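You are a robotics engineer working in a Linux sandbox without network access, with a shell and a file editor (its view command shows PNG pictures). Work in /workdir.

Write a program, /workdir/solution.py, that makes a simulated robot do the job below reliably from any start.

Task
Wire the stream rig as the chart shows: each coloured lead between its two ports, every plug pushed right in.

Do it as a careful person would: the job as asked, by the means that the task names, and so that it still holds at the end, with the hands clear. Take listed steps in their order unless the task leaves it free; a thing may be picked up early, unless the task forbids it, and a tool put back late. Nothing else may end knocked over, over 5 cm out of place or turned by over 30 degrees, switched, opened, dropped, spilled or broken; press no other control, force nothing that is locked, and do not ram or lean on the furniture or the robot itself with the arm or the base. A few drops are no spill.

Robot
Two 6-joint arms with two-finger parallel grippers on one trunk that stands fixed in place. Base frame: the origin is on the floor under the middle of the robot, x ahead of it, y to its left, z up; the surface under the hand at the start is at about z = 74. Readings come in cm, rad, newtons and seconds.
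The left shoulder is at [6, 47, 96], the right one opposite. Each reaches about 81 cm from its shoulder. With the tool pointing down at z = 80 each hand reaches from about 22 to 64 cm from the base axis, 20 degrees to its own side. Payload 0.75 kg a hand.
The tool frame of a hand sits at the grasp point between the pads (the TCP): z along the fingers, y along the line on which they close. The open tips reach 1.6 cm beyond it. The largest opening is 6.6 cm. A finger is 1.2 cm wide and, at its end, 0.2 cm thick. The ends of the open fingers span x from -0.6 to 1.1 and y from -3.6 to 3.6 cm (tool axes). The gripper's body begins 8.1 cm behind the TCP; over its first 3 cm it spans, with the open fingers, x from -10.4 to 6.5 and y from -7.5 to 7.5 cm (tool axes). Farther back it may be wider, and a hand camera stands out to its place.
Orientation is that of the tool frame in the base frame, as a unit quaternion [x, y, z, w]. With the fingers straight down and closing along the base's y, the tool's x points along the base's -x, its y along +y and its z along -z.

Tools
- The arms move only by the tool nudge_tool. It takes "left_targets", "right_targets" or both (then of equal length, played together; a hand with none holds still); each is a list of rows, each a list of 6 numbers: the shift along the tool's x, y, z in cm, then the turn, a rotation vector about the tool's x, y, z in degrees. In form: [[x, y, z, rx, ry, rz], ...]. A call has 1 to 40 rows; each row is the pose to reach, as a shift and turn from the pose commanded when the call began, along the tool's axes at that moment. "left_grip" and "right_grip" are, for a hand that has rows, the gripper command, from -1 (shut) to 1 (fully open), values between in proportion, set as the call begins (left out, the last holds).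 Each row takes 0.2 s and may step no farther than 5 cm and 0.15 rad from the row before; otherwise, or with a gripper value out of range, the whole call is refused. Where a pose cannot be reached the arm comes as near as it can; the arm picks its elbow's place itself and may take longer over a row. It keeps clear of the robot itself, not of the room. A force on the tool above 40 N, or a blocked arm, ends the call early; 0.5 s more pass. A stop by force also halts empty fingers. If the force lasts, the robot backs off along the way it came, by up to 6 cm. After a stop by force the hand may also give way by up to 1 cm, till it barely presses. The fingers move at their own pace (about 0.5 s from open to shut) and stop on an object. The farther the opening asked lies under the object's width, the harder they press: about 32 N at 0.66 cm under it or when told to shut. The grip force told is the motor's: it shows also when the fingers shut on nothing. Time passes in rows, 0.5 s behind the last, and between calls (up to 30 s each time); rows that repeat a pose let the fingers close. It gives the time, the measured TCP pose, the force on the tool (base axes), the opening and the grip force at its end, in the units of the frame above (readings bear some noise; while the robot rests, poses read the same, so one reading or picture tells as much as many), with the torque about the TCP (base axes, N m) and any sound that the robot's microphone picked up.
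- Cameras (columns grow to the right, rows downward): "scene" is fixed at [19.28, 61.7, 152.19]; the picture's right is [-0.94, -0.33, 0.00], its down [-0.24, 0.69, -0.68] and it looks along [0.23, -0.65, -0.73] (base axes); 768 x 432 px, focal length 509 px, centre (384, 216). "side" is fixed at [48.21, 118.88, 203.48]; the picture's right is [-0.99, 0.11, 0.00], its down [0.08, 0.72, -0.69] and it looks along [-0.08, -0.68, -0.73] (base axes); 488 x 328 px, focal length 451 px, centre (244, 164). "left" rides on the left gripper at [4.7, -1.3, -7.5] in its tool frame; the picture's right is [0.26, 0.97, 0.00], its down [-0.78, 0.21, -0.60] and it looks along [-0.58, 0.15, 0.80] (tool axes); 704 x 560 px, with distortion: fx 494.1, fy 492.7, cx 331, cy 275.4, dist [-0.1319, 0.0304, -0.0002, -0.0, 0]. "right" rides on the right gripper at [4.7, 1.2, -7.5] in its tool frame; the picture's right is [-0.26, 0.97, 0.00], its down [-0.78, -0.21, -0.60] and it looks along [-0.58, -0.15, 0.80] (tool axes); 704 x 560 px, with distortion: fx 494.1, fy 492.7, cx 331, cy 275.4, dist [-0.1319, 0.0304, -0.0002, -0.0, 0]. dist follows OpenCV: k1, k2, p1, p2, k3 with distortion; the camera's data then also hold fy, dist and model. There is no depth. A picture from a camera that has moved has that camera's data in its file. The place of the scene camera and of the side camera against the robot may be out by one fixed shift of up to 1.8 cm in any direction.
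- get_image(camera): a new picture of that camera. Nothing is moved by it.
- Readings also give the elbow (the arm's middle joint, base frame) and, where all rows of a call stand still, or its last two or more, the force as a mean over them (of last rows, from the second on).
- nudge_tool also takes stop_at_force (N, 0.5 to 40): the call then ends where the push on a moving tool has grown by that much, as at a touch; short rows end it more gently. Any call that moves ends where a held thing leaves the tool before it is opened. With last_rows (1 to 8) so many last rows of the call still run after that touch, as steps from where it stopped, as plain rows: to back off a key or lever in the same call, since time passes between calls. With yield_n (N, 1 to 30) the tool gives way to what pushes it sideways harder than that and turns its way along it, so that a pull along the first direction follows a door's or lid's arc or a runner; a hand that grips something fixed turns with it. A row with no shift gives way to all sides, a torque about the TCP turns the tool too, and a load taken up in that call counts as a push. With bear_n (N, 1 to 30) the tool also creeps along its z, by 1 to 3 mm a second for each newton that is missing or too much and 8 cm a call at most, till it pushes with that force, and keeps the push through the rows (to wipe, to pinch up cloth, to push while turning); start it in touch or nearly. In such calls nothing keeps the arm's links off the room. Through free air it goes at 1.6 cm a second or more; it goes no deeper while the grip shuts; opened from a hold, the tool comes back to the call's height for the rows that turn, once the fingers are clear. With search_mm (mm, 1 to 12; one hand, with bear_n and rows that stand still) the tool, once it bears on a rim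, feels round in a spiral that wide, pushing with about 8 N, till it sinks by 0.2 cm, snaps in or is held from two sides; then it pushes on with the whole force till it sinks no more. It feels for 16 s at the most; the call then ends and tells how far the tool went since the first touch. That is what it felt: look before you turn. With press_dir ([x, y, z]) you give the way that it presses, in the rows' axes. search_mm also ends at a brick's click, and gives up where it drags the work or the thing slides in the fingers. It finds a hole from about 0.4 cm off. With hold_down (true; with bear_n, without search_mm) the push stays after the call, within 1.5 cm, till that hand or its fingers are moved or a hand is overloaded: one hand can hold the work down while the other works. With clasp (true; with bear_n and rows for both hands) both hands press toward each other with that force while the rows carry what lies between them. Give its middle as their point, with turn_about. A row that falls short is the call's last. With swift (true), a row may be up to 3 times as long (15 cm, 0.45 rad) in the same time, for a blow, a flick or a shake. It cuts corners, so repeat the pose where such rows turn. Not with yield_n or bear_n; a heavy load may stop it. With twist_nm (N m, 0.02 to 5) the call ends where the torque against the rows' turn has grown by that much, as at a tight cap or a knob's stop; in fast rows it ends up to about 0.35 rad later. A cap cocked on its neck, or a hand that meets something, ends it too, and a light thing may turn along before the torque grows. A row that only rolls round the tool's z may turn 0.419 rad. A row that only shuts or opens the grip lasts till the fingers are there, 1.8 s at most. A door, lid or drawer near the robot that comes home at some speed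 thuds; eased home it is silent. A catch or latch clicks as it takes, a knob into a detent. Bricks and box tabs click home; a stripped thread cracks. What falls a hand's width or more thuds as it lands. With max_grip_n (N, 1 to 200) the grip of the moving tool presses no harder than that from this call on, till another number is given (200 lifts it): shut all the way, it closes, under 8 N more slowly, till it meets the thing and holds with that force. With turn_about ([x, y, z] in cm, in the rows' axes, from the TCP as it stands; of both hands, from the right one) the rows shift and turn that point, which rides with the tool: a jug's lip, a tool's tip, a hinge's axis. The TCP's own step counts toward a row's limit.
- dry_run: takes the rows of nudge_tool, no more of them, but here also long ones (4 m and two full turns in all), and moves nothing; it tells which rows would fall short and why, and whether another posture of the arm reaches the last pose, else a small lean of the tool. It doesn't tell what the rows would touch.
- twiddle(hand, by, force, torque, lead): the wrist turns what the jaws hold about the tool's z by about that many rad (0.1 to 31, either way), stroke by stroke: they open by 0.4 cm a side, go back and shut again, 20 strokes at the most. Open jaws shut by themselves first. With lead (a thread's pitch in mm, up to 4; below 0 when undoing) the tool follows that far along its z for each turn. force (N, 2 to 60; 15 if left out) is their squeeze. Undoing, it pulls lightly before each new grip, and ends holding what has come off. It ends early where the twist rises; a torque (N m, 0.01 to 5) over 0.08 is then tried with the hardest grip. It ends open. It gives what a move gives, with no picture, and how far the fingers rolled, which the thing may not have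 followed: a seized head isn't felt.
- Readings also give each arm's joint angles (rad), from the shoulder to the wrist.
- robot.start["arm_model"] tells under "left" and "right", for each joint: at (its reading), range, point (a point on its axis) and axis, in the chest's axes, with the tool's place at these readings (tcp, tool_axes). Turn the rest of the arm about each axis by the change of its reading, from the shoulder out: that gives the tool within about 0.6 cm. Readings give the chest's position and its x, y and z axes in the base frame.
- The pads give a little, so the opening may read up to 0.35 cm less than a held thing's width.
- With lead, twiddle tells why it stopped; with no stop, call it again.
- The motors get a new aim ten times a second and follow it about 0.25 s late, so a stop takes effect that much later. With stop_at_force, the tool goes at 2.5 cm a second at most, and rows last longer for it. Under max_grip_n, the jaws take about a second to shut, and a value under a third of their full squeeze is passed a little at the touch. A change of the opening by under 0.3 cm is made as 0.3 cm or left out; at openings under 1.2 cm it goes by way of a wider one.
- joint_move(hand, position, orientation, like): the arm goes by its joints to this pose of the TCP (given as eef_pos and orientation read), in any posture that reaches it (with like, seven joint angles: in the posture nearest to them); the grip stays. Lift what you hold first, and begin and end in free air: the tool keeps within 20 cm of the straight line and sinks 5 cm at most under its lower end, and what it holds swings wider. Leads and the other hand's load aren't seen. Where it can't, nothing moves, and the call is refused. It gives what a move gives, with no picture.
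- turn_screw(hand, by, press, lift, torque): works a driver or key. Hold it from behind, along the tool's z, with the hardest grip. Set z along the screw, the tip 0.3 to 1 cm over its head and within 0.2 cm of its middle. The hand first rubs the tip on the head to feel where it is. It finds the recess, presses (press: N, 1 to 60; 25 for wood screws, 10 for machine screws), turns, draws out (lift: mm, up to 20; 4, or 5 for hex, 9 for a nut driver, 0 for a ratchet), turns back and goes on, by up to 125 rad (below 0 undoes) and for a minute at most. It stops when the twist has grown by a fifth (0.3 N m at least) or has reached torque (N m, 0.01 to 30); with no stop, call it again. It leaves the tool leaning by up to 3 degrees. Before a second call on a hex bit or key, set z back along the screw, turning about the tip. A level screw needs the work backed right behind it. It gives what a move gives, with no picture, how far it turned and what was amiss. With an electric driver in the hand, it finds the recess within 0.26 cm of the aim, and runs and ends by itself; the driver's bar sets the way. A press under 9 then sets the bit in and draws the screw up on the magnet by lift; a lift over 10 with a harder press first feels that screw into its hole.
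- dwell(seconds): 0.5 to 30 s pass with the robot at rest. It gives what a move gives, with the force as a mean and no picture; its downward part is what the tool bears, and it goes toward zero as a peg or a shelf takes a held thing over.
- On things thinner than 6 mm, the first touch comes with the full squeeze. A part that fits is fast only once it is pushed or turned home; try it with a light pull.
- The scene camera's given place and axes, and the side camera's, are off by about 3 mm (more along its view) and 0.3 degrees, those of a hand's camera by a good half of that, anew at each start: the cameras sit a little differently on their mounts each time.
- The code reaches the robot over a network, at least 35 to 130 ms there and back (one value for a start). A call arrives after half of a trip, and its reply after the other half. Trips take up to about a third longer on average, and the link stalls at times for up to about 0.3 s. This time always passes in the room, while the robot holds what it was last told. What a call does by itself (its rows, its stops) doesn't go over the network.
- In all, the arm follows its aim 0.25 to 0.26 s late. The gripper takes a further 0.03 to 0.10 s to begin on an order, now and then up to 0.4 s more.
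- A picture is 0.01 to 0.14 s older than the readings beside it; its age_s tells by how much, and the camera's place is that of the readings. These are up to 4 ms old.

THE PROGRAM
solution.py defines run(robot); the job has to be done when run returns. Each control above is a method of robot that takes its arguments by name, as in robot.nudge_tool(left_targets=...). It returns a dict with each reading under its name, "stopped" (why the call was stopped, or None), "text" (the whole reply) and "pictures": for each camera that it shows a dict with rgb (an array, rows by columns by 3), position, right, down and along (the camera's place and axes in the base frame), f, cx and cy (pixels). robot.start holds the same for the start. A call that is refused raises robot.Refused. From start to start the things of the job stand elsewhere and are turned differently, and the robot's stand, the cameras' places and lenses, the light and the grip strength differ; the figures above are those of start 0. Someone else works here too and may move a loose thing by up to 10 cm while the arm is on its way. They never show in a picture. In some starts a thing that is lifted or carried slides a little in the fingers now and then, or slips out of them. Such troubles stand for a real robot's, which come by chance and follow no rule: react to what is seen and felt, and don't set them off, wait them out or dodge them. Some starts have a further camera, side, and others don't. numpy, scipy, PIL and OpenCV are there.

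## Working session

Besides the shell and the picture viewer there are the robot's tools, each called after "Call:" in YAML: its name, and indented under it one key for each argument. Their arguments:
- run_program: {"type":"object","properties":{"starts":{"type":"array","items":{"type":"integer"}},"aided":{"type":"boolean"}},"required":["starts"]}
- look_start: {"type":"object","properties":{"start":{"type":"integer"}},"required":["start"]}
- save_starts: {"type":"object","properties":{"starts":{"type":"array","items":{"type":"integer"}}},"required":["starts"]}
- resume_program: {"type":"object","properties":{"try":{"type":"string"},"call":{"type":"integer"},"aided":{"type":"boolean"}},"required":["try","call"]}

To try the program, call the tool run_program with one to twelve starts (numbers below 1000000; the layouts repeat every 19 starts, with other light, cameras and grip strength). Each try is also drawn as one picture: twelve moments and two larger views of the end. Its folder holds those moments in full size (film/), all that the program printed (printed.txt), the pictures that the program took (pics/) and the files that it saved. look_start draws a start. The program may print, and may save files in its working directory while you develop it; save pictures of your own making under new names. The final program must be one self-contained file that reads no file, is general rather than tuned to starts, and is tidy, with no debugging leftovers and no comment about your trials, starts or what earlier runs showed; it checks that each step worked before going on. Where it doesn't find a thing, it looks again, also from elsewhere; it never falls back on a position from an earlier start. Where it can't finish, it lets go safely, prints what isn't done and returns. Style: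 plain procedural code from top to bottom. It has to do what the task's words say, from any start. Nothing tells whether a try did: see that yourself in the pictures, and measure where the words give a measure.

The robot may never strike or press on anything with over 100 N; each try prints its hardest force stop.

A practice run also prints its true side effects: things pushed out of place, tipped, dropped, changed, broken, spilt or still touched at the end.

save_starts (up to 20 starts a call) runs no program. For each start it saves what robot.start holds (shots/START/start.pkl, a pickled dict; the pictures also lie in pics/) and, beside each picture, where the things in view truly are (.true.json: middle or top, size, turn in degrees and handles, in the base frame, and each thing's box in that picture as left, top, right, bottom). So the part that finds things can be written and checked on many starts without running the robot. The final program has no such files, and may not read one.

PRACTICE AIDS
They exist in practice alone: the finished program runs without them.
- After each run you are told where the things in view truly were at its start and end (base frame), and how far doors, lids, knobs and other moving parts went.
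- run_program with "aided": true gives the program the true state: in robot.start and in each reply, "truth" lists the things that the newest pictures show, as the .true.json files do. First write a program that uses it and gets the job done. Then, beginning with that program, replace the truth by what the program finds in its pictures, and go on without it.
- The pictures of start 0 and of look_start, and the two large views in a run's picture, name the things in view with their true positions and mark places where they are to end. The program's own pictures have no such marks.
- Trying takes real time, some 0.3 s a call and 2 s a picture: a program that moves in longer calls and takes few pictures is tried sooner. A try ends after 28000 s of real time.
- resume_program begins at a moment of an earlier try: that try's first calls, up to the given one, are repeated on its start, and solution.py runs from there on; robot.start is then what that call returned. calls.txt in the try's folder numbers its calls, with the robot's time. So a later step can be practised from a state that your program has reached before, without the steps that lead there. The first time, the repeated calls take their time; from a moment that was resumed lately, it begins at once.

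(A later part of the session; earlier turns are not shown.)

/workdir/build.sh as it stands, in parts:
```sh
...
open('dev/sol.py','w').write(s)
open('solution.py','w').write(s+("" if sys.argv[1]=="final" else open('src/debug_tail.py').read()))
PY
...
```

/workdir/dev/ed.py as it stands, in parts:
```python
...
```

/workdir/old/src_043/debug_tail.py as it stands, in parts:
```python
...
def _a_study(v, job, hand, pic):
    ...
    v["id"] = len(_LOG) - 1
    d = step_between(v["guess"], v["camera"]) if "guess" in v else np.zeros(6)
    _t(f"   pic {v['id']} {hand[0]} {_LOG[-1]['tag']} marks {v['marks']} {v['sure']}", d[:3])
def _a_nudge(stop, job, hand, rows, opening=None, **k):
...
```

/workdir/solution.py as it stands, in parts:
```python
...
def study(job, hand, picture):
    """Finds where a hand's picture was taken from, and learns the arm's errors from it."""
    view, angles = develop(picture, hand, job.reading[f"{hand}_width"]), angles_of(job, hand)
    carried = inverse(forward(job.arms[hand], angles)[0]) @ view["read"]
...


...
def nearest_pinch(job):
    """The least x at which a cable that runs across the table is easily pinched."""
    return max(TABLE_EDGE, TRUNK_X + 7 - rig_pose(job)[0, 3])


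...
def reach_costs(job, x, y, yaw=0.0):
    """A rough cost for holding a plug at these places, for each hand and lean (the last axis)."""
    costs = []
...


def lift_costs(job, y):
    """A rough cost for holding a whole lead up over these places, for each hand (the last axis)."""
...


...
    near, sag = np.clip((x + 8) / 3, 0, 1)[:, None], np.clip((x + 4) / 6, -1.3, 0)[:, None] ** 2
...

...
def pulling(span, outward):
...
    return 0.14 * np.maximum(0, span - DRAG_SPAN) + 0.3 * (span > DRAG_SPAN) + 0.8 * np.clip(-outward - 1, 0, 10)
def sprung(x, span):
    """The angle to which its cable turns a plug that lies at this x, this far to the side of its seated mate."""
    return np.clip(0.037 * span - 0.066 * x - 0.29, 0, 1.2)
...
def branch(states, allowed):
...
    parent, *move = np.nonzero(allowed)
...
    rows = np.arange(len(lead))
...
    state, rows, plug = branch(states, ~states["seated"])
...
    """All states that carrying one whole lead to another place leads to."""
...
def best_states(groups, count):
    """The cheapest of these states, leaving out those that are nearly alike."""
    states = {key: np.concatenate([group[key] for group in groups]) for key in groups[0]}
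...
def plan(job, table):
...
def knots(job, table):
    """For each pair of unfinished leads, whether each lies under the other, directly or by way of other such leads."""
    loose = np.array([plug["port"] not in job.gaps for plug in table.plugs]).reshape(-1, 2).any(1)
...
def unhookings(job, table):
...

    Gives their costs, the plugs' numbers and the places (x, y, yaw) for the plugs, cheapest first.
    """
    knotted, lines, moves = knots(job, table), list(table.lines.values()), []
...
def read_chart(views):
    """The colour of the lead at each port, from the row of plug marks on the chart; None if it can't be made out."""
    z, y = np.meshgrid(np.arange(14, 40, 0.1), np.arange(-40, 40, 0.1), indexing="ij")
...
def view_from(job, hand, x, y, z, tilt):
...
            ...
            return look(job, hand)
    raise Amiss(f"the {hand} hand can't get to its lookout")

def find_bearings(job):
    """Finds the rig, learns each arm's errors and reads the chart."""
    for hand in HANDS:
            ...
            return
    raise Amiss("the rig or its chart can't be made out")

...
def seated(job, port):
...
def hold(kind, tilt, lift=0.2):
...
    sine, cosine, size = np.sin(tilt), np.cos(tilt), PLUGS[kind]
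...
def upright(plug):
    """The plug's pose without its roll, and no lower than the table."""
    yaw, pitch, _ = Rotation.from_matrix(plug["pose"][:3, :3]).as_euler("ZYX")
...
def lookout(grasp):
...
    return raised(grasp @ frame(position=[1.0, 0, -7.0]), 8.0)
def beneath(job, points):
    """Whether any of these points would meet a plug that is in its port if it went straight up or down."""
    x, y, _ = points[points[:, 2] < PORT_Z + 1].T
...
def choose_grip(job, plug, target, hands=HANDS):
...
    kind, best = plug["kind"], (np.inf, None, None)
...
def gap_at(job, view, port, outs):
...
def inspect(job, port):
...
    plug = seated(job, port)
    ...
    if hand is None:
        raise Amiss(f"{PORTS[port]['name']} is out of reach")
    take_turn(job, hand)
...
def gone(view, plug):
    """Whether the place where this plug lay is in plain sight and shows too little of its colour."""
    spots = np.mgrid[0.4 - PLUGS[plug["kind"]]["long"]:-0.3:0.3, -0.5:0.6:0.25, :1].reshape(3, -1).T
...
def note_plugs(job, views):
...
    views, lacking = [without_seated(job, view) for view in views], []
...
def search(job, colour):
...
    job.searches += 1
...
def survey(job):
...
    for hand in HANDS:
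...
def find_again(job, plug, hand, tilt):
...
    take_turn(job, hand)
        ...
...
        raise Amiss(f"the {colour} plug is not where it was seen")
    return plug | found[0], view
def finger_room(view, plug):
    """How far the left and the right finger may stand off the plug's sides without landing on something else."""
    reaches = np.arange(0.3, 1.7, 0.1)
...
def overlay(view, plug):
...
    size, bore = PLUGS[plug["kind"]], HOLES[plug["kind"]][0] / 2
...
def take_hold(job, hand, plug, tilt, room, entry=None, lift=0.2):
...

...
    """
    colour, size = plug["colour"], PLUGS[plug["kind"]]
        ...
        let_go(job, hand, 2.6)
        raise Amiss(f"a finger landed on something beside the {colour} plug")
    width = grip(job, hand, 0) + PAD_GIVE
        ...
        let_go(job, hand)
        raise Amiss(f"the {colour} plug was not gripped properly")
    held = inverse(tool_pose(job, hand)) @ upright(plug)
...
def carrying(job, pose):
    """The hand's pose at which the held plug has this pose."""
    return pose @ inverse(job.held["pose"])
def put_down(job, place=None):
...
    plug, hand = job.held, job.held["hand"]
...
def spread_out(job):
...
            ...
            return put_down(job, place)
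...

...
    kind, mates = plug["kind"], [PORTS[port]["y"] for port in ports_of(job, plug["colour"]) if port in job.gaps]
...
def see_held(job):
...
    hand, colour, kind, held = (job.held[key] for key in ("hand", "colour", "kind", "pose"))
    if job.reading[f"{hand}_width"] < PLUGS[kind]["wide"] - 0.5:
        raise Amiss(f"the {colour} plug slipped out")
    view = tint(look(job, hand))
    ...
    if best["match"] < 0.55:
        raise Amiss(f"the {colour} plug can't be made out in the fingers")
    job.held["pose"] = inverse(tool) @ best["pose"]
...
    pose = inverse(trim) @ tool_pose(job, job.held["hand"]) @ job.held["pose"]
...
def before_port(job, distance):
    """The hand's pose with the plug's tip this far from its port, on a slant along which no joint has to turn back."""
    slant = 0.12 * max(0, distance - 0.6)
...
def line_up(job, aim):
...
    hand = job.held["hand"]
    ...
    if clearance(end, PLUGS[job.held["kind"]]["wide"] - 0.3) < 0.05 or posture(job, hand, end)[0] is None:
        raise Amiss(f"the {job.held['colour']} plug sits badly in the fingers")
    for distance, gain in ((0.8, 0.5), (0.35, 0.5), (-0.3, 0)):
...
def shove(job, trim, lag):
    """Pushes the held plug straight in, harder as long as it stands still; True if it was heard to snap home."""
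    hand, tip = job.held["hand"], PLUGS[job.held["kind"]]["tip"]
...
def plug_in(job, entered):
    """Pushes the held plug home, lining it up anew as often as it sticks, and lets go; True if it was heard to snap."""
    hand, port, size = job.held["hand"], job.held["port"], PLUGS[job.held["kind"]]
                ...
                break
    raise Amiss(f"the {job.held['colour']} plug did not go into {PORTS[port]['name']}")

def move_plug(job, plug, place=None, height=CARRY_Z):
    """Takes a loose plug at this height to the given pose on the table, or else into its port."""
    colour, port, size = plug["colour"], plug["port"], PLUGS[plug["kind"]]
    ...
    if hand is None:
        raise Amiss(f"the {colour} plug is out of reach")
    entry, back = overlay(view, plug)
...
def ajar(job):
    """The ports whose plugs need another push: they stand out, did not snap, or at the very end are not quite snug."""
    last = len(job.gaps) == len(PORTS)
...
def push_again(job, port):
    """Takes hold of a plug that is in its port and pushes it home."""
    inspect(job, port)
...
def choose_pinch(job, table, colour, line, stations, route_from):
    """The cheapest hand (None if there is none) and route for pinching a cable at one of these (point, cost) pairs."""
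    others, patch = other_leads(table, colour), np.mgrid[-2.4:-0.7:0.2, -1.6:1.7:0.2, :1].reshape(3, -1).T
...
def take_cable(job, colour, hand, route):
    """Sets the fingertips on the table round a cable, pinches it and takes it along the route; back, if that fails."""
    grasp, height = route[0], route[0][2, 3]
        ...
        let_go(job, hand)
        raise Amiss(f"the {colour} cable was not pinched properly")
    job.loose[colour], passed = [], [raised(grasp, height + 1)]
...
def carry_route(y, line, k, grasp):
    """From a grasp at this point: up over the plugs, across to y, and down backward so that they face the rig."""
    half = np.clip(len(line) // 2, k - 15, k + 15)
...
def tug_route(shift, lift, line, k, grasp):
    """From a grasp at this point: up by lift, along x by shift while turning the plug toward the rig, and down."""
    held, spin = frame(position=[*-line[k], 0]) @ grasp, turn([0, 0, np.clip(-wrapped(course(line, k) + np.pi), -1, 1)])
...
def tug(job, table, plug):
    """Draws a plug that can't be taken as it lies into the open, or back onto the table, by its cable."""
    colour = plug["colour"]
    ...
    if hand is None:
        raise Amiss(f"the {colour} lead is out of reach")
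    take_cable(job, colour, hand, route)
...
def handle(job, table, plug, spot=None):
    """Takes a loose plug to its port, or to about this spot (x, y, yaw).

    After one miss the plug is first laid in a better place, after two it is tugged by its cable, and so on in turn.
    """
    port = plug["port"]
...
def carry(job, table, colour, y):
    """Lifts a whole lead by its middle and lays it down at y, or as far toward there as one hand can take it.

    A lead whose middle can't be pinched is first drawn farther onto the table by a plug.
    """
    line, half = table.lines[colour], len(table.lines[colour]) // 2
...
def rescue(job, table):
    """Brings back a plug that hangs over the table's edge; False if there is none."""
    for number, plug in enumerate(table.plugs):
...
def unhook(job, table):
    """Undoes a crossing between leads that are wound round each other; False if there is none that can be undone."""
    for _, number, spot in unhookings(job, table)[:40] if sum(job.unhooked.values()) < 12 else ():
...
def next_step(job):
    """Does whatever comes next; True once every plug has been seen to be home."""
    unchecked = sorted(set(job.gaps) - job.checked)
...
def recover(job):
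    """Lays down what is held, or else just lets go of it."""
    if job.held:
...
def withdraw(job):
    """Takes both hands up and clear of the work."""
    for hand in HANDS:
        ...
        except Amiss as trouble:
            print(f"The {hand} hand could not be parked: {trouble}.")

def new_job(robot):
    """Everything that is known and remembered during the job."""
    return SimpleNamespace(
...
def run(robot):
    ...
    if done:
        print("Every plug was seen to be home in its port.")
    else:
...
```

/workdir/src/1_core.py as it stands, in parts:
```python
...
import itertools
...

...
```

```bash
cd /workdir && cat > src/5_plan.py <<'EOF'
# ---- Planning the order of work ----
# A beam search over rough states of the table. A set of states is a dict of arrays with one row for each state.
# Plugs 2k and 2k + 1 belong to lead k, the one for the port farther left first.

# A carried lead is laid with its bend at APEX_X and its plugs at LAID_X, LAID_SPAN apart, about one of PLACES in y.
APEX_X, LAID_X, LAID_SPAN = -26.0, -10.0, 7.0
PLACES = np.arange(-33, 33.1, 1.5)
# How far a plug can go from its mate before it drags that along, and how far one hand can take it.
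DRAG_SPAN, HAND_SPAN = 16.5, 45.0
BEAM = 500


def shoulder(job, hand):
    return apply(inverse(rig_pose(job)), job.arms[hand]["points"][1])


def nearest_pinch(job):
    """The least x at which a cable that runs across the table is easily pinched."""
    return max(TABLE_EDGE, TRUNK_X + 7 - rig_pose(job)[0, 3])


def stretching(stretch):
    return np.where(stretch < 59, np.maximum(0, stretch - 55) ** 2 / 12, 12)


def reach_costs(job, x, y, yaw=0.0):
    """A rough cost for holding a plug at these places, for each hand and lean (the last axis)."""
    costs = []
    for hand, (back, awkward) in itertools.product(HANDS, ((5.5, 0), (9.5, 0.05), (14, 0.3))):
        base = shoulder(job, hand)
        costs.append(awkward + stretching(np.hypot(x - back * np.cos(yaw) - base[0], y - back * np.sin(yaw) - base[1])))
    return np.stack(costs, -1)


def lift_costs(job, y):
    """A rough cost for holding a whole lead up over these places, for each hand (the last axis)."""
    base = np.transpose([shoulder(job, hand) for hand in HANDS])
    aside = abs(y[:, None] - base[1]) - 14
    return stretching(np.sqrt((APEX_X + 12 - base[0]) ** 2 + aside ** 2 + (36 - base[2]) ** 2))


def hemmed(state, facts, x, y):
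    """How badly the seated plugs and the cables that hang from them hem in a plug that lies at this place."""
    near, sag = np.clip((x + 8) / 3, 0, 1)[:, None], np.clip((x + 4) / 6, -1.3, 0)[:, None] ** 2
    spans = facts.homes - facts.homes[facts.mates]
    cables = facts.homes - facts.ends * sag * spans ** 2 / 120 * state["seated"][:, facts.mates]
    close = np.clip(1 - abs(y[:, None] - cables) / (2.8 + 2.7 * near), 0, 1)
    return ((1.5 + 4.5 * near) * close * state["seated"]).sum(1)


def overlap(first, second):
    return np.maximum(0, np.minimum(first[..., 1], second[..., 1]) - np.maximum(first[..., 0], second[..., 0]))


def unfinished(state):
    return ~(state["seated"][:, ::2] & state["seated"][:, 1::2])


def unbegun(state):
    return ~(state["seated"][:, ::2] | state["seated"][:, 1::2])


def half_done(state):
    return state["seated"][:, ::2] ^ state["seated"][:, 1::2]


def pulling(span, outward):
    """The cost of seating a lead's first plug, by how far it then is from its mate and how far it moves away."""
    return 0.14 * np.maximum(0, span - DRAG_SPAN) + 0.3 * (span > DRAG_SPAN) + 0.8 * np.clip(-outward - 1, 0, 10)


def sprung(x, span):
    """The angle to which its cable turns a plug that lies at this x, this far to the side of its seated mate."""
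    return np.clip(0.037 * span - 0.066 * x - 0.29, 0, 1.2)


def outlook(state, facts):
    """A rough cost of what lies ahead: leads that are out of place, that are covered or that lie in others' way."""
    y, waiting = state["y"], unbegun(state)
    pulls = pulling((facts.homes - y[:, facts.mates]) * facts.ends, (facts.homes - y) * facts.ends)
    astray = np.minimum(np.minimum(pulls[:, ::2], pulls[:, 1::2]), 1.2) + 2 * (abs(y - facts.homes)[:, ::2] > HAND_SPAN)
    pairs = waiting[..., None] & waiting[:, None] & ~np.eye(waiting.shape[1], dtype=bool)
    in_way = np.minimum(overlap(state["extent"][:, :, None], facts.beds) / 3, 1) * pairs
    mutual = np.minimum(in_way, in_way.swapaxes(1, 2))
    return ((astray + 0.5 * state["under"].any(2)) * waiting + 0.4 * mutual.sum(2) + 0.3 * in_way.max(2)).sum(1)


def branch(states, allowed):
    """A copy of a state for each move that is allowed in it, the copies' row numbers, and the moves."""
    parent, *move = np.nonzero(allowed)
    return {key: values[parent] for key, values in states.items()}, np.arange(len(parent)), *move


def lay(state, lead, extent, move):
    """Notes a move that leaves a lead uppermost across this extent in y; gives its overlap with unfinished leads."""
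    rows = np.arange(len(lead))
    covered = overlap(extent[:, None], state["extent"])
    covered[rows, lead] = 0
    state["extent"][rows, lead], state["moved"][rows, lead] = extent, True
    state["under"][rows, lead], state["under"][rows, :, lead] = False, covered > 1.8
    state["moves"][rows, (state["moves"][..., 0] < 0).argmax(1)] = move
    return covered * unfinished(state)


def seatings(job, facts, states):
    """All states that seating one more plug leads to; a loose mate is drawn along."""
    state, rows, plug = branch(states, ~states["seated"])
    x, y, yaw = state["x"], state["y"], state["yaw"]
    lead, mate, end, home = plug // 2, plug ^ 1, facts.ends[plug], facts.homes[plug]
    first, fresh = ~state["seated"][rows, mate], ~state["moved"][rows, lead]
    span, outward = (home - y[rows, mate]) * end, (home - y[rows, plug]) * end
    reach = reach_costs(job, x[rows, plug], y[rows, plug], yaw[rows, plug]) + facts.at_port[plug]
    state["cost"] += (np.minimum(reach.min(1), facts.at_port[plug].min(1) + 2)
                      + hemmed(state, facts, x[rows, plug], y[rows, plug])
                      + first * (pulling(span, outward) + half_done(state).sum(1))
                      + fresh * (facts.awkward[plug] + (facts.crowded[plug] * ~state["moved"]).sum(1))
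                      + (state["under"][rows, lead] * (0.7 + 3 * unfinished(state))).sum(1))
    slack, skew = np.clip(15 - span, 0, 12), np.clip(-end * yaw[rows, mate], -0.7, 0.7)
    rest = 14.6 - slack * (1 - 0.25 * skew + 0.026 * (x[rows, plug] + outward))
    ahead = np.minimum(3.75 + 0.58 * (x[rows, mate] - rest), -2.5)
    for values, new in ((x, ahead), (y, home - end * rest), (yaw, -end * sprung(ahead, rest))):
        values[rows, mate] = np.where(first, new, values[rows, mate])
    y[rows, plug], state["seated"][rows, plug] = home, True
    before, after = state["extent"][rows, lead], np.sort(np.c_[home, y[rows, mate]], 1) + [-1.5, 1.5]
    passed = np.c_[np.minimum(before, after)[:, 0], np.maximum(before, after)[:, 1]]
    swept = overlap(passed[:, None], state["extent"]) * unfinished(state)
    swept[rows, lead] = 0
    covered = lay(state, lead, after, np.c_[plug, np.full(len(plug), np.nan)])
    state["cost"] += (0.6 * np.minimum(covered, 4) + 0.12 * first[:, None] * np.minimum(swept, 8)).sum(1)
    return state | {"total": state["cost"] + outlook(state, facts)}


def carryings(job, facts, states):
    """All states that carrying one whole lead to another place leads to."""
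    free = unbegun(states) & (~half_done(states).any(1) | ~states["moved"].any(1))[:, None]
    state, rows, lead, place = branch(states, free[..., None].repeat(len(PLACES), 2))
    plugs, goal, fresh = 2 * lead[:, None] + [0, 1], PLACES[place], ~state["moved"][rows, lead]
    sides = goal[:, None] + [LAID_SPAN / 2, -LAID_SPAN / 2]
    reach = lift_costs(job, state["y"][rows[:, None], plugs].mean(1)) + facts.at_place[place]
    state["cost"] += (1 + reach.min(1) + np.where(fresh, facts.tiresome[lead], facts.again)
                      + sum(hemmed(state, facts, np.full(len(lead), LAID_X), side) for side in sides.T) / 2
                      + (state["under"][rows, lead] * (2 + 4 * unfinished(state))).sum(1))
    for key, new in (("x", LAID_X), ("y", sides), ("yaw", 0)):
        state[key][rows[:, None], plugs] = new
    covered = lay(state, lead, sides[:, ::-1] + [-1.2, 1.2], np.c_[2 * lead, goal])
    state["cost"] += np.minimum(0.3 * covered, 1.2).sum(1)
    return state | {"total": state["cost"] + outlook(state, facts)}


def best_states(groups, count):
    """The cheapest of these states, leaving out those that are nearly alike."""
    states = {key: np.concatenate([group[key] for group in groups]) for key in groups[0]}
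    order = np.argsort(states["total"])
    traits = np.c_[(states["y"][:, ::2] / 4).round(), states["seated"], states["moved"]][order]
    keys = (traits @ np.sin(np.arange(traits.shape[1]) + 1)).round(6)
    keep = order[np.sort(np.unique(keys, return_index=True)[1])[:count]]
    return {key: values[keep] for key, values in states.items()}


def gather_facts(job, table):
    """What holds in every state: where each plug belongs, and what makes a plug or a lead hard to take as it lies."""
    plugs, mates = table.plugs, np.arange(len(table.plugs)) ^ 1
    homes = np.float32([PORTS[plug["port"]]["y"] for plug in plugs])
    lost = np.array(["lost" in plug for plug in plugs])
    awkward = [1.2 * job.misses[plug["port"]] + 0.6 * job.offers[plug["port"]] + 2 * (abs(plug["pose"][2, 2]) < 0.5)
               + 4 * (abs(heading(plug["pose"])) > 1.75) for plug in plugs]
    tiresome = [0.5 * job.carries[colour] + np.clip(nearest_pinch(job) - line[len(line) // 2, 0], 0, 2)
                for colour, line in table.lines.items()]
    return SimpleNamespace(homes=homes, mates=mates, ends=np.resize(np.int8([1, -1]), len(plugs)),
                           beds=homes.reshape(-1, 2)[:, ::-1] + np.float32([-1.5, 1.5]), crowded=table.crowded,
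                           at_port=reach_costs(job, -1.4, homes), at_place=lift_costs(job, PLACES),
                           awkward=awkward + 4 * (lost | lost[mates]), tiresome=np.array(tiresome),
                           again=0.3 + max(0, nearest_pinch(job) - APEX_X) / 2)


def plan(job, table):
    """The moves that wire the rig: (plug, None) seats a plug, and (plug, y) carries its lead to y."""
    plugs, facts = table.plugs, gather_facts(job, table)
    x, y, _ = np.float32([[middle(plug) for plug in plugs]]).transpose(2, 0, 1)
    extents = [(line[:, 1].min() - 0.6, line[:, 1].max() + 0.6) for line in table.lines.values()]
    states = {"x": x, "y": y, "yaw": np.float32([[heading(plug["pose"]) for plug in plugs]]),
              "seated": np.array([[plug["port"] in job.gaps for plug in plugs]]), "extent": np.float32([extents]),
              "moved": np.zeros((1, len(extents)), bool), "under": table.under[None],
              "cost": np.zeros(1), "moves": np.full((1, 5 * len(plugs), 2), -1, np.float32)}
    while not states["seated"].all():
        wired = [seatings(job, facts, states)]
        for _ in range(4):
            states = best_states([carryings(job, facts, states)], BEAM // 3)
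            wired.append(seatings(job, facts, states))
        states = best_states(wired, BEAM)
    return [(plugs[int(plug)], None if np.isnan(y) else y) for plug, y in states["moves"][0] if plug >= 0]


def knots(job, table):
    """For each pair of unfinished leads, whether each lies under the other, directly or by way of other such leads."""
    loose = np.array([plug["port"] not in job.gaps for plug in table.plugs]).reshape(-1, 2).any(1)
    below = table.under & np.outer(loose, loose)
    for lead in range(len(loose)):
        below = below | np.outer(below[:, lead], below[lead])
    return below & below.T & ~np.eye(len(loose), dtype=bool)


def unhookings(job, table):
    """Moves that undo a crossing of knotted leads: an uppermost end is swung about where it is first held down.

    Gives their costs, the plugs' numbers and the places (x, y, yaw) for the plugs, cheapest first.
    """
    knotted, lines, moves = knots(job, table), list(table.lines.values()), []
    for number, plug in enumerate(table.plugs):
        lead, size, port = number // 2, PLUGS[plug["kind"]], plug["port"]
        line, passes = lines[lead], table.passes[lead]
        if number % 2:
            line, passes = line[::-1], [(len(line) - 2 - k, margin, other) for k, margin, other in passes]
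        held = min((k for k, margin, _ in passes if margin < 0), default=0)
        undone = sum(k < held and knotted[lead, other] for k, _, other in passes)
        if port in job.gaps or "lost" in plug or not undone or not 30 < held < len(line) - 25:
            continue
        pivot = max(held - 8, (held + 1 + max(k for k, _, _ in passes if k < held)) // 2)
        others = [line[pivot + 5:] if other == lead else lines[other] for other in range(len(lines))]
        bodies = [along(other, -back) for other in table.plugs if other is not plug for back in (0, 1.3, 2.6)]
        things = np.vstack([np.c_[other, np.full(len(other), 0.25)] for other in others]
                           + [[x, y, 0.9] for x, y, _ in bodies])
        for yaw, more in itertools.product(np.arange(-1.5, 1.51, 0.04), (0, -1.5, 1.5, 3)):
            way = np.array([np.cos(yaw), np.sin(yaw)])
            tip = line[pivot] + (pivot * CELL + more) * way
            leg, place = np.linspace(tip, line[pivot], pivot), np.r_[tip - (size["tip"] + size["long"] / 2) * way, yaw]
            made = np.array([len(meetings(leg[[0, -1]], other)) for other in others])
            on_table = tip[0] < -1.2 and place[0] > TABLE_EDGE + 4 and abs(place[1]) < 41
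            if made @ knotted[lead] < undone and not made[lead] and on_table and np.linalg.norm(tip - line[0]) < 22:
                gap = (np.linalg.norm(leg[:22, None] - things[:, :2], axis=2) - things[:, 2]).min() - size["wide"] / 2
                bend = wrapped(yaw - course(line, pivot) - np.pi)
                cost = (0.7 * (made.sum() - undone) + 1.5 * max(0, 1.2 - gap) + 0.8 * bend ** 2 + 0.15 * abs(more)
                        + 0.3 * abs(yaw) + table.crowded[number].sum() + 1.2 * job.misses[port]
                        + 0.5 * job.unhooked[port])
                moves.append((cost, number, tuple(place)))
    return sorted(moves)
EOF
cat > src/6_job.py <<'EOF'
# ---- Getting to know the rig and the chart ----

CHART_SCALE = 0.531


def read_chart(views):
    """The colour of the lead at each port, from the row of plug marks on the chart; None if it can't be made out."""
    z, y = np.meshgrid(np.arange(14, 40, 0.1), np.arange(-40, 40, 0.1), indexing="ij")
    wall = np.dstack([np.full(z.shape, WALL_X), y, z])
    totals, counts = np.zeros((len(HUES), *z.shape)), np.zeros(z.shape)
    for view in views:
        _, across, up = np.moveaxis(plane_points(view["camera"], 0, WALL_X), 2, 0)
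        view = tint(view, (abs(across) < 18) & (up > 12) & (up < 26))
        pixels = project(view["camera"], wall)
        seen = sample(view["free"], pixels) > 0.99
        totals += [sample(view[colour], pixels) * seen for colour in HUES]
        counts += seen
    covers = np.array([cv2.blur(total / np.maximum(counts, 1), (5, 15)) for total in totals])
    ink, unseen = covers.max(0), cv2.blur(np.float32(counts == 0), (5, 15))
    marks = np.int32(np.round([10 * CHART_SCALE * port["y"] for port in PORTS]))
    on_marks = np.mean([np.roll(ink, -k, 1) for k in marks], 0)
    between = np.mean([np.roll(ink + unseen, -k, 1) for k in (marks[1:] + marks[:-1]) // 2], 0)
    score = (on_marks - between)[:, 200:-200]
    row, column = np.unravel_index(score.argmax(), score.shape)
    found = covers[:, row, column + 200 + marks]
    wiring = [list(HUES)[k] for k in found.argmax(0)]
    pairs = [[port["kind"] for port, lead in zip(PORTS, wiring) if lead == colour] for colour in set(wiring)]
    clear = (found.max(0) - np.sort(found, 0)[-2]).min() > 0.3
    return wiring if clear and all(len(kinds) == 2 and kinds[0] == kinds[1] for kinds in pairs) else None


def view_from(job, hand, x, y, z, tilt):
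    """A picture from about this place and tilt (degrees), or from the nearest one that the hand can reach."""
    for aside, more in itertools.product(range(0, 40, 3), (0, 10, -10)):
        pose = frame(attitude(np.radians(tilt + more), -0.25 * SIDE[hand]), [x, y + SIDE[hand] * aside, z])
        if np.isfinite(strain(job, hand, pose, WIDE_OPEN)):
            take_turn(job, hand)
            travel(job, hand, pose, WIDE_OPEN)
            return look(job, hand)
    raise Amiss(f"the {hand} hand can't get to its lookout")


def find_bearings(job):
    """Finds the rig, learns each arm's errors and reads the chart."""
    for hand in HANDS:
        look(job, hand)
    walls = []
    for attempt in range(3):
        for hand in HANDS:
            side = SIDE[hand]
            for x, y, z, tilt in ((-18, 12, 29, 0), (-15, 5, 14, 35), (-18, 30, 29, 0)):
                view_from(job, hand, x - 2 * attempt, side * (y + 3 * attempt), z, tilt)
            walls.append(view_from(job, hand, -15 + 2 * attempt, side * (8 + 3 * attempt), 36 - 3 * attempt, 52))
        wiring = read_chart(walls) or read_chart(walls[-2:])
        if wiring and all(sum(sighting[0] == hand for sighting in job.sightings) >= 3 for hand in HANDS):
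            job.wiring = wiring
            return
    raise Amiss("the rig or its chart can't be made out")


def ports_of(job, colour):
    return [port for port, lead in enumerate(job.wiring) if lead == colour]


def seated(job, port):
    """The plug that is, or is to be, in this port."""
    pose = seat(port, job.gaps.get(port, 0))
    return {"colour": job.wiring[port], "kind": PORTS[port]["kind"], "pose": pose, "port": port}


# ---- Choosing a grip ----

CARRY_Z = 11.0


def hold(kind, tilt, lift=0.2):
    """The hand's pose in the plug's frame: the pads on the body's sides, their lowest corner lift above its bottom."""
    sine, cosine, size = np.sin(tilt), np.cos(tilt), PLUGS[kind]
    z = lift - size["tall"] / 2 + 1.6 * cosine + max(0.76 * sine, -0.26 * sine)
    depth = (z - 0.25 * sine - 0.1) / cosine
    back = size["long"] / 2 + np.clip(0.55 - 2 * tilt, 0.2, 0.55)
    return frame(attitude(tilt), [0.25 * cosine - depth * sine - back, 0, z])


def upright(plug):
    """The plug's pose without its roll, and no lower than the table."""
    yaw, pitch, _ = Rotation.from_matrix(plug["pose"][:3, :3]).as_euler("ZYX")
    position = plug["pose"][:3, 3] + [0, 0, max(0, PLUGS[plug["kind"]]["tall"] / 2 - middle(plug)[2])]
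    return frame(Rotation.from_euler("ZY", [yaw, pitch]).as_matrix(), position)


def lookout(grasp):
    """The pose from which the hand looks at what it is to take with this grasp."""
    return raised(grasp @ frame(position=[1.0, 0, -7.0]), 8.0)


def beneath(job, points):
    """Whether any of these points would meet a plug that is in its port if it went straight up or down."""
    x, y, _ = points[points[:, 2] < PORT_Z + 1].T
    sizes = [(PLUGS[PORTS[port]["kind"]], PORTS[port]["y"]) for port in job.gaps]
    return any(((x > -size["long"] - BOOT - 0.2) & (abs(y - at) < size["wide"] / 2 + 0.15)).any() for size, at in sizes)


def choose_grip(job, plug, target, hands=HANDS):
    """The least cost, hand (None if there is none) and tilt for taking the plug and bringing it to the target pose."""
    kind, best = plug["kind"], (np.inf, None, None)
    wide, low = PLUGS[kind]["wide"], middle(plug)[2] < PORT_Z - 1
    for hand, tilt in itertools.product(hands, np.radians([15, 10, 20, 25, 30, 35, 40, 45, 0, -10])):
        grasp, end = upright(plug) @ hold(kind, tilt), target @ hold(kind, tilt)
        barred = cramped(job, grasp) or low and beneath(job, apply(grasp, hand_points(wide + 1.2)))
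        cost = np.inf if barred else 3 * abs(tilt - np.radians(17))
        for pose, opening in ((end, wide), (grasp, wide + 1.4), (lookout(grasp), WIDE_OPEN),
                              (raised(grasp, CARRY_Z), wide), (raised(frame(position=[-3, 0, 0]) @ end, CARRY_Z), wide)):
            cost += strain(job, hand, pose, opening) if cost < best[0] else 0
        if cost < best[0]:
            best = (cost, hand, tilt)
    return best


# ---- Looking at the ports and the table ----

# A plug that stands out of its port by less than HOME is in; at the very end one gets another push unless it is SNUG.
HOME, SNUG = 0.15, 0.1


def gap_at(job, view, port, outs):
    """How far the plug stands out of its port, fitted from each of these guesses; None if no plug is seen there."""
    reaches = (14, 8, 5, 4) if np.linalg.norm(view["camera"][:3, 3] - seat(port)[:3, 3]) < 30 else (5, 4)
    spread = np.diag([0.6, 0.06, 0.04, 0.02, 0.02, 0.02]) ** 2
    fits = [fit_plug(view, job.wiring[port], PORTS[port]["kind"], seat(port, out), spread, reaches) for out in outs]
    fit = max(fits, key=lambda fit: fit["match"])
    return -fit["pose"][0, 3] if fit["match"] > 0.55 and fit["seen"] > 0.4 else None


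def inspect(job, port):
    """Looks closely at a port and notes how far its plug stands out, or that none is in it; also its neighbours."""
    plug = seated(job, port)
    _, hand, tilt = choose_grip(job, plug, plug["pose"])
    if hand is None:
        raise Amiss(f"{PORTS[port]['name']} is out of reach")
    take_turn(job, hand)
    job.checked.discard(port)
    for aside in (0, 3):
        pose = frame(position=[0, aside * SIDE[hand], aside]) @ lookout(seat(port) @ hold(plug["kind"], tilt))
        travel(job, hand, pose, WIDE_OPEN)
        view = tint(look(job, hand))
        for other in [port] + [other for other in job.gaps if 0 < abs(PORTS[other]["y"] - PORTS[port]["y"]) < 5]:
            gap = gap_at(job, view, other, np.arange(0, PLUGS[PORTS[other]["kind"]]["tip"], 0.5))
            if gap is not None and (other == port or gap < HOME):
                job.gaps[other] = gap
                job.checked.add(other)
        if port in job.checked:
            return view
    job.gaps.pop(port, None)
    return view


def without_seated(job, view):
    covered = np.any([silhouette(view, seated(job, port), 1.2) for port in job.gaps], 0)
    return view | {"clear": view["clear"] & ~covered}


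def gone(view, plug):
    """Whether the place where this plug lay is in plain sight and shows too little of its colour."""
    spots = np.mgrid[0.4 - PLUGS[plug["kind"]]["long"]:-0.3:0.3, -0.5:0.6:0.25, :1].reshape(3, -1).T
    pixels = project(view["camera"], apply(plug["pose"], spots))
    return sample(view["clear"], pixels).min() > 0.99 and sample(view[plug["colour"]], pixels).mean() < 0.25


def note_plugs(job, views):
    """Brings the loose plugs up to date (hidden ones stay, with little worth); gives the colours that lack one."""
    views, lacking = [without_seated(job, view) for view in views], []
    for colour in sorted(set(job.wiring)):
        ports = [port for port in ports_of(job, colour) if port not in job.gaps]
        fits = [fit for view in views for fit in find_plugs(view, colour, PORTS[ports[0]]["kind"])] if ports else []
        for fit in fits:
            fit["worth"] -= 0.25 * sum(np.linalg.norm(middle(fit) - spot) < 2 for spot in job.blanks[colour])
            fit["worth"] -= max(0, overhang(middle(fit)) - 0.5)
        known = [plug | {"worth": min(plug["worth"], 0.62)} for plug in job.loose.get(colour, [])
                 if not any(gone(view, plug) for view in views)]
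        job.loose[colour] = best_plugs(fits + known, len(ports))
        lacking += [colour] * (len(job.loose[colour]) < len(ports))
    return lacking


def search(job, colour):
    """Looks for this lead's plugs in its ports, then over the table from nearer by, and from other places each time."""
    job.searches += 1
    for port in set(ports_of(job, colour)) - set(job.gaps):
        if colour not in note_plugs(job, [inspect(job, port)]):
            return
    homes = [PORTS[port]["y"] for port in ports_of(job, colour)]
    near = np.mean([middle(plug)[1] for plug in job.loose[colour]] or homes)
    x, aside, z, tilt = ((-22, 4, 24, 0), (-15, 0, 22, 10), (-20, -5, 16, 25))[job.searches % 3]
    for y in sorted(np.array([32, 11, -11, -32]) + aside, key=lambda y: abs(y - near)):
        view = view_from(job, "left" if y + rig_pose(job)[1, 3] > 0 else "right", x, y, z, tilt)
        if colour not in note_plugs(job, [tint(view)]):
            return


def survey(job):
    """Looks down with both hands: are the seated plugs still in, and how do the leads lie that can be found?"""
    for hand in HANDS:
        park(job, hand)
    views = [tint(look(job, hand)) for hand in HANDS]
    for port in set(job.gaps) - job.checked:
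        gap = gap_at(job, views[PORTS[port]["y"] < 0], port, [job.gaps[port]])
        if gap is None or gap > 0.45:
            inspect(job, port)
    lacking = note_plugs(job, views)
    if lacking:
        search(job, lacking[job.searches // 3 % len(lacking)])
    covers, seen = map_table(views)
    plugs = []
    for colour, found in job.loose.items():
        home = {port: rooted(views, seated(job, port)) for port in ports_of(job, colour) if port in job.gaps}
        loose = [rooted(views, plug) for plug in found]
        if len(home) + len(loose) == 1:
            loose.append(lost_mate(covers, seen, *home.values(), *loose))
        if home or loose:
            loose.sort(key=lambda plug: middle(plug)[1])
            plugs += [home.get(port) or loose.pop() | {"port": port} for port in ports_of(job, colour)]
    return describe_table(covers, seen, plugs)


# ---- Taking a plug and laying it down ----

# By so much the opening reads less than the width of a gripped plug.
PAD_GIVE = 0.13


def forget(job, colour, spot):
    job.loose[colour] = [plug for plug in job.loose[colour] if np.linalg.norm(middle(plug) - spot) > 1]


def find_again(job, plug, hand, tilt):
    """Goes over the plug; gives it as it is seen from there, and the view."""
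    take_turn(job, hand)
    colour, kind, spot = plug["colour"], plug["kind"], middle(plug)
    travel(job, hand, lookout(upright(plug) @ hold(kind, tilt)), WIDE_OPEN)
    view = without_seated(job, tint(look(job, hand)))
    fits = find_plugs(view, colour, kind) + [fit_lying(view, colour, kind, *spot[:2], heading(plug["pose"]))]
    for fit in fits:
        unmoved = np.linalg.norm(middle(fit) - spot) < 0.6 and np.linalg.norm(tail(fit) - tail(plug)) < 0.8
        fit["worth"] += 0.15 * (unmoved and fit["worth"] < 0.5)
    found = best_plugs([fit for fit in fits if np.linalg.norm(middle(fit) - spot) < 2.5], 1)
    forget(job, colour, spot)
    job.loose[colour] += found
    if not found:
        job.blanks[colour].append(spot)
        raise Amiss(f"the {colour} plug is not where it was seen")
    return plug | found[0], view


def finger_room(view, plug):
    """How far the left and the right finger may stand off the plug's sides without landing on something else."""
    reaches = np.arange(0.3, 1.7, 0.1)
    zone = finger_zone(plug, reaches)
    taken = sample(obstacles(view, plug, HUES), project(view["camera"], zone)).reshape(zone.shape[:3]).max(2) > 0.5
    return np.clip(np.where(taken.any(1), reaches[taken.argmax(1)], 2) / 2 - 0.1, 0.45, 0.7)


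def overlay(view, plug):
    """Where shut fingers get in beside leads that lie on the plug (None if none do), and how far to draw it back."""
    size, bore = PLUGS[plug["kind"]], HOLES[plug["kind"]][0] / 2
    ahead, across = np.meshgrid(np.arange(-4, 6, 0.1), np.arange(-4, 4.01, 0.1), indexing="ij")
    points = np.dstack([ahead - size["long"] / 2, across, np.full(ahead.shape, size["tall"] / 2 + 0.2)])
    others = obstacles(view, plug, set(HUES) - {plug["colour"]})
    taken = sample(others, project(view["camera"], apply(upright(plug), points))) > 0.5
    taken &= (ahead < size["long"] / 2 - 0.5) | (abs(across) > bore + 0.2)
    end, over, entry = size["long"] / 2 + size["tip"], taken & (abs(across) < size["wide"] / 2 + 0.3), None
    if (over & (abs(ahead) < 0.9)).sum() > 10:
        distance = np.hypot(1.3 * ahead, across) + 9 * cv2.dilate(np.uint8(taken), np.ones((17, 11), np.uint8))
        entry = np.array([ahead.flat[distance.argmin()], across.flat[distance.argmin()], 0])
    over &= (ahead > -0.9) & (ahead < end)
    crossed = min((over & (across > 0.1)).sum(), (over & (across < -0.1)).sum()) > 3
    return entry, end + 0.7 - max(0, ahead[over].min()) if crossed else 0


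def let_go(job, hand, wider=1.2):
    grip(job, hand, max(job.reading[f"{hand}_width"], 0.6) + wider)
    job.held = None
    go(job, hand, shifted(tool_pose(job, hand), np.r_[-0.5, 0, 3, 0, 0, 0]), 1.5)


def take_hold(job, hand, plug, tilt, room, entry=None, lift=0.2):
    """Grips the plug by the sides of its body; True if the grip's width shows it to stand on edge.

    With an entry, the fingers come down there shut and part what lies on the plug. A finger that lands on a neighbour
    eases off and sweeps that aside.
    """
    colour, size = plug["colour"], PLUGS[plug["kind"]]
    grasp = upright(plug) @ frame(position=[0, (room[0] - room[1]) / 2, 0]) @ hold(plug["kind"], tilt, lift)
    if entry is None:
        settle(job, hand, raised(grasp, grasp[2, 3] + 2.0), 0.2, 4, 3.0, size["wide"] + sum(room))
    else:
        above = raised(grasp, grasp[2, 3] + size["tall"] + 0.15 - lift)
        beside = frame(position=upright(plug)[:3, :3] @ entry) @ above
        go(job, hand, raised(beside, beside[2, 3] + 3.5), opening=0)
        for pose in (beside, above):
            settle(job, hand, pose, 0.15, 2, 1.2)
        grip(job, hand, size["wide"] + sum(room))
    left = settle(job, hand, grasp, 0.2, 1, 1.2)
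    if 0.2 < left < 0.8:
        left = settle(job, hand, grasp, 0.2, 1, 1.2)
    if left > 0.6:
        go(job, hand, tool_pose(job, hand))
        let_go(job, hand, 2.6)
        raise Amiss(f"a finger landed on something beside the {colour} plug")
    width = grip(job, hand, 0) + PAD_GIVE
    on_edge = abs(width - size["tall"]) < abs(width - size["wide"])
    if abs(width - size["tall" if on_edge else "wide"]) > 0.22:
        let_go(job, hand)
        raise Amiss(f"the {colour} plug was not gripped properly")
    held = inverse(tool_pose(job, hand)) @ upright(plug)
    squared = frame(attitude(np.arctan2(held[2, 0], -held[0, 0])).T, held[:3, 3] * [1, 0, 1])
    job.held = plug | {"hand": hand, "pose": squared}
    return on_edge


def carrying(job, pose):
    """The hand's pose at which the held plug has this pose."""
    return pose @ inverse(job.held["pose"])


def put_down(job, place=None):
    """Lays the held plug on the table, at the given pose or else under the hand and clear of the rig."""
    plug, hand = job.held, job.held["hand"]
    if job.reading[f"{hand}_width"] > 0.5:
        now = tool_pose(job, hand) @ plug["pose"]
        place = lying(plug["kind"], min(now[0, 3] - 1.5, -9), now[1, 3], heading(now)) if place is None else place
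        goal = carrying(job, place)
        swing(job, hand, raised(goal, tool_pose(job, hand)[2, 3]))
        settle(job, hand, raised(goal, goal[2, 3] + 0.15), 0.3, 2, 1.5)
        job.loose[plug["colour"]].append(plug | {"pose": place, "worth": 0.62})
    let_go(job, hand)


def spread_out(job):
    """Lays the held plug well to the side of its mate, so that their lead, which stood on edge, falls open."""
    colour, port, hand = job.held["colour"], job.held["port"], job.held["hand"]
    mates = job.loose[colour] + [seated(job, other) for other in ports_of(job, colour) if other in job.gaps]
    here = tool_pose(job, hand)[1, 3]
    there = middle(mates[0])[1] if mates else here
    first = np.copysign(1, here - there) * (-1) ** job.spreads[port]
    job.spreads[port] += 1
    for side, yaw, span in itertools.product((first, -first), (0.8, 0.4, 0), (20, 16)):
        place = lying(job.held["kind"], -14, there + side * span, side * yaw)
        goal = carrying(job, place)
        cost = strain(job, hand, goal, 3) + strain(job, hand, raised(goal, CARRY_Z), 3)
        if np.isfinite(cost) and overhang(place[:3, 3]) < -4 and not cramped(job, goal):
            return put_down(job, place)
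    raise Amiss(f"the {colour} lead stands on edge")


def other_leads(table, colour):
    return np.max([cover for other, cover in table.covers.items() if other != colour], 0)


def resting_place(job, table, plug, spot):
    """A pose for the plug near this spot (x, y, yaw) on the table, in reach and free of other leads; else None."""
    kind, mates = plug["kind"], [PORTS[port]["y"] for port in ports_of(job, plug["colour"]) if port in job.gaps]
    steps = np.array(list(itertools.product((0, -1.5, 1.5, -3, 3.5, -5), (0, -1, 1, -2, 2, -4.5, 4.5, -7, 7),
                                            (0, -0.7 * spot[2]))))
    steps = steps[spot[0] + steps[:, 0] < -PLUGS[kind]["tip"] - 3.5]
    crowding = cv2.blur(np.float32(other_leads(table, plug["colour"])), (17, 17))
    costs = 3 * crowding[cell_of(spot + steps)] + abs(steps) @ [0.08, 0.12, 0.8]
    for tried in job.laid[plug["port"]]:
        costs += np.maximum(0, 1.5 - np.linalg.norm((spot + steps)[:, :2] - tried, axis=1) / 2)
    best = (np.inf, None)
    for k in np.argsort(costs):
        if costs[k] < best[0]:
            x, y, yaw = spot + steps[k]
            place = lying(kind, x, y, yaw)
            later = lying(kind, x, y, np.copysign(sprung(x, abs(y - mates[0])), y - mates[0]) if mates else yaw)
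            onward = choose_grip(job, plug | {"pose": later}, seat(plug["port"]))[0]
            cost = costs[k] + 0.3 * choose_grip(job, plug, place)[0] + 0.1 * min(onward, 20)
            if cost < best[0]:
                best = (cost, place)
    return best[1]


# ---- Pushing a plug home ----

def see_held(job):
    """Looks at the plug in the fingers; gives its true pose, and the trim from true poses to the arm's reckoning."""
    hand, colour, kind, held = (job.held[key] for key in ("hand", "colour", "kind", "pose"))
    if job.reading[f"{hand}_width"] < PLUGS[kind]["wide"] - 0.5:
        raise Amiss(f"the {colour} plug slipped out")
    view = tint(look(job, hand))
    tool = view["camera"] @ inverse(mount(job, hand))
    axes = np.kron(np.eye(2), (tool @ held)[:3, :3])
    spread, reaches = axes @ np.diag([0.5, 0.2, 0.3, 0.015, 0.06, 0.012]) ** 2 @ axes.T, (20, 10, 5, 4)
    fits = [fit_plug(view, colour, kind, tool @ held, spread, reaches)]
    if fits[0]["match"] < 0.8:
        slips = [frame(turn([0, pitch, 0]), [x, 0, -1.5 * pitch]) for x in (-0.7, 0, 0.7) for pitch in (-0.25, 0, 0.25)]
        fits += [fit_plug(view, colour, kind, tool @ held @ slip, spread, reaches) for slip in slips]
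    best = max(fits, key=lambda fit: fit["match"])
    if best["match"] < 0.55:
        raise Amiss(f"the {colour} plug can't be made out in the fingers")
    job.held["pose"] = inverse(tool) @ best["pose"]
    return best["pose"], tool_pose(job, hand) @ inverse(tool)


def tip_depth(job, trim):
    """How far the held plug's tip is beyond the boxes' fronts."""
    pose = inverse(trim) @ tool_pose(job, job.held["hand"]) @ job.held["pose"]
    return apply(pose, [PLUGS[job.held["kind"]]["tip"], 0, 0])[0]


def before_port(job, distance):
    """The hand's pose with the plug's tip this far from its port, on a slant along which no joint has to turn back."""
    slant = 0.12 * max(0, distance - 0.6)
    pose = seat(job.held["port"], PLUGS[job.held["kind"]]["tip"] + distance)
    return carrying(job, shifted(pose, np.r_[0, -SIDE[job.held["hand"]] * slant, slant, 0, 0, 0]))


def line_up(job, aim):
    """Creeps up to the port and sets the tip into its mouth, offset by aim; gives the trim and the joints' lag."""
    hand = job.held["hand"]
    go(job, hand, before_port(job, 3.2), 1.5)
    senses = np.sign(angles_for(job, hand, before_port(job, 0)) - angles_for(job, hand, before_port(job, 2)))
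    lag = creep(job, hand, before_port(job, 1.9), senses * PLAY, senses, 1.0)
    lag = creep(job, hand, before_port(job, 1.3), lag, senses, 0.6)
    trim = frame(position=aim) @ see_held(job)[1]
    end = carrying(job, seat(job.held["port"]))
    if clearance(end, PLUGS[job.held["kind"]]["wide"] - 0.3) < 0.05 or posture(job, hand, end)[0] is None:
        raise Amiss(f"the {job.held['colour']} plug sits badly in the fingers")
    for distance, gain in ((0.8, 0.5), (0.35, 0.5), (-0.3, 0)):
        lag = creep(job, hand, trim @ before_port(job, distance), lag, senses, gain)
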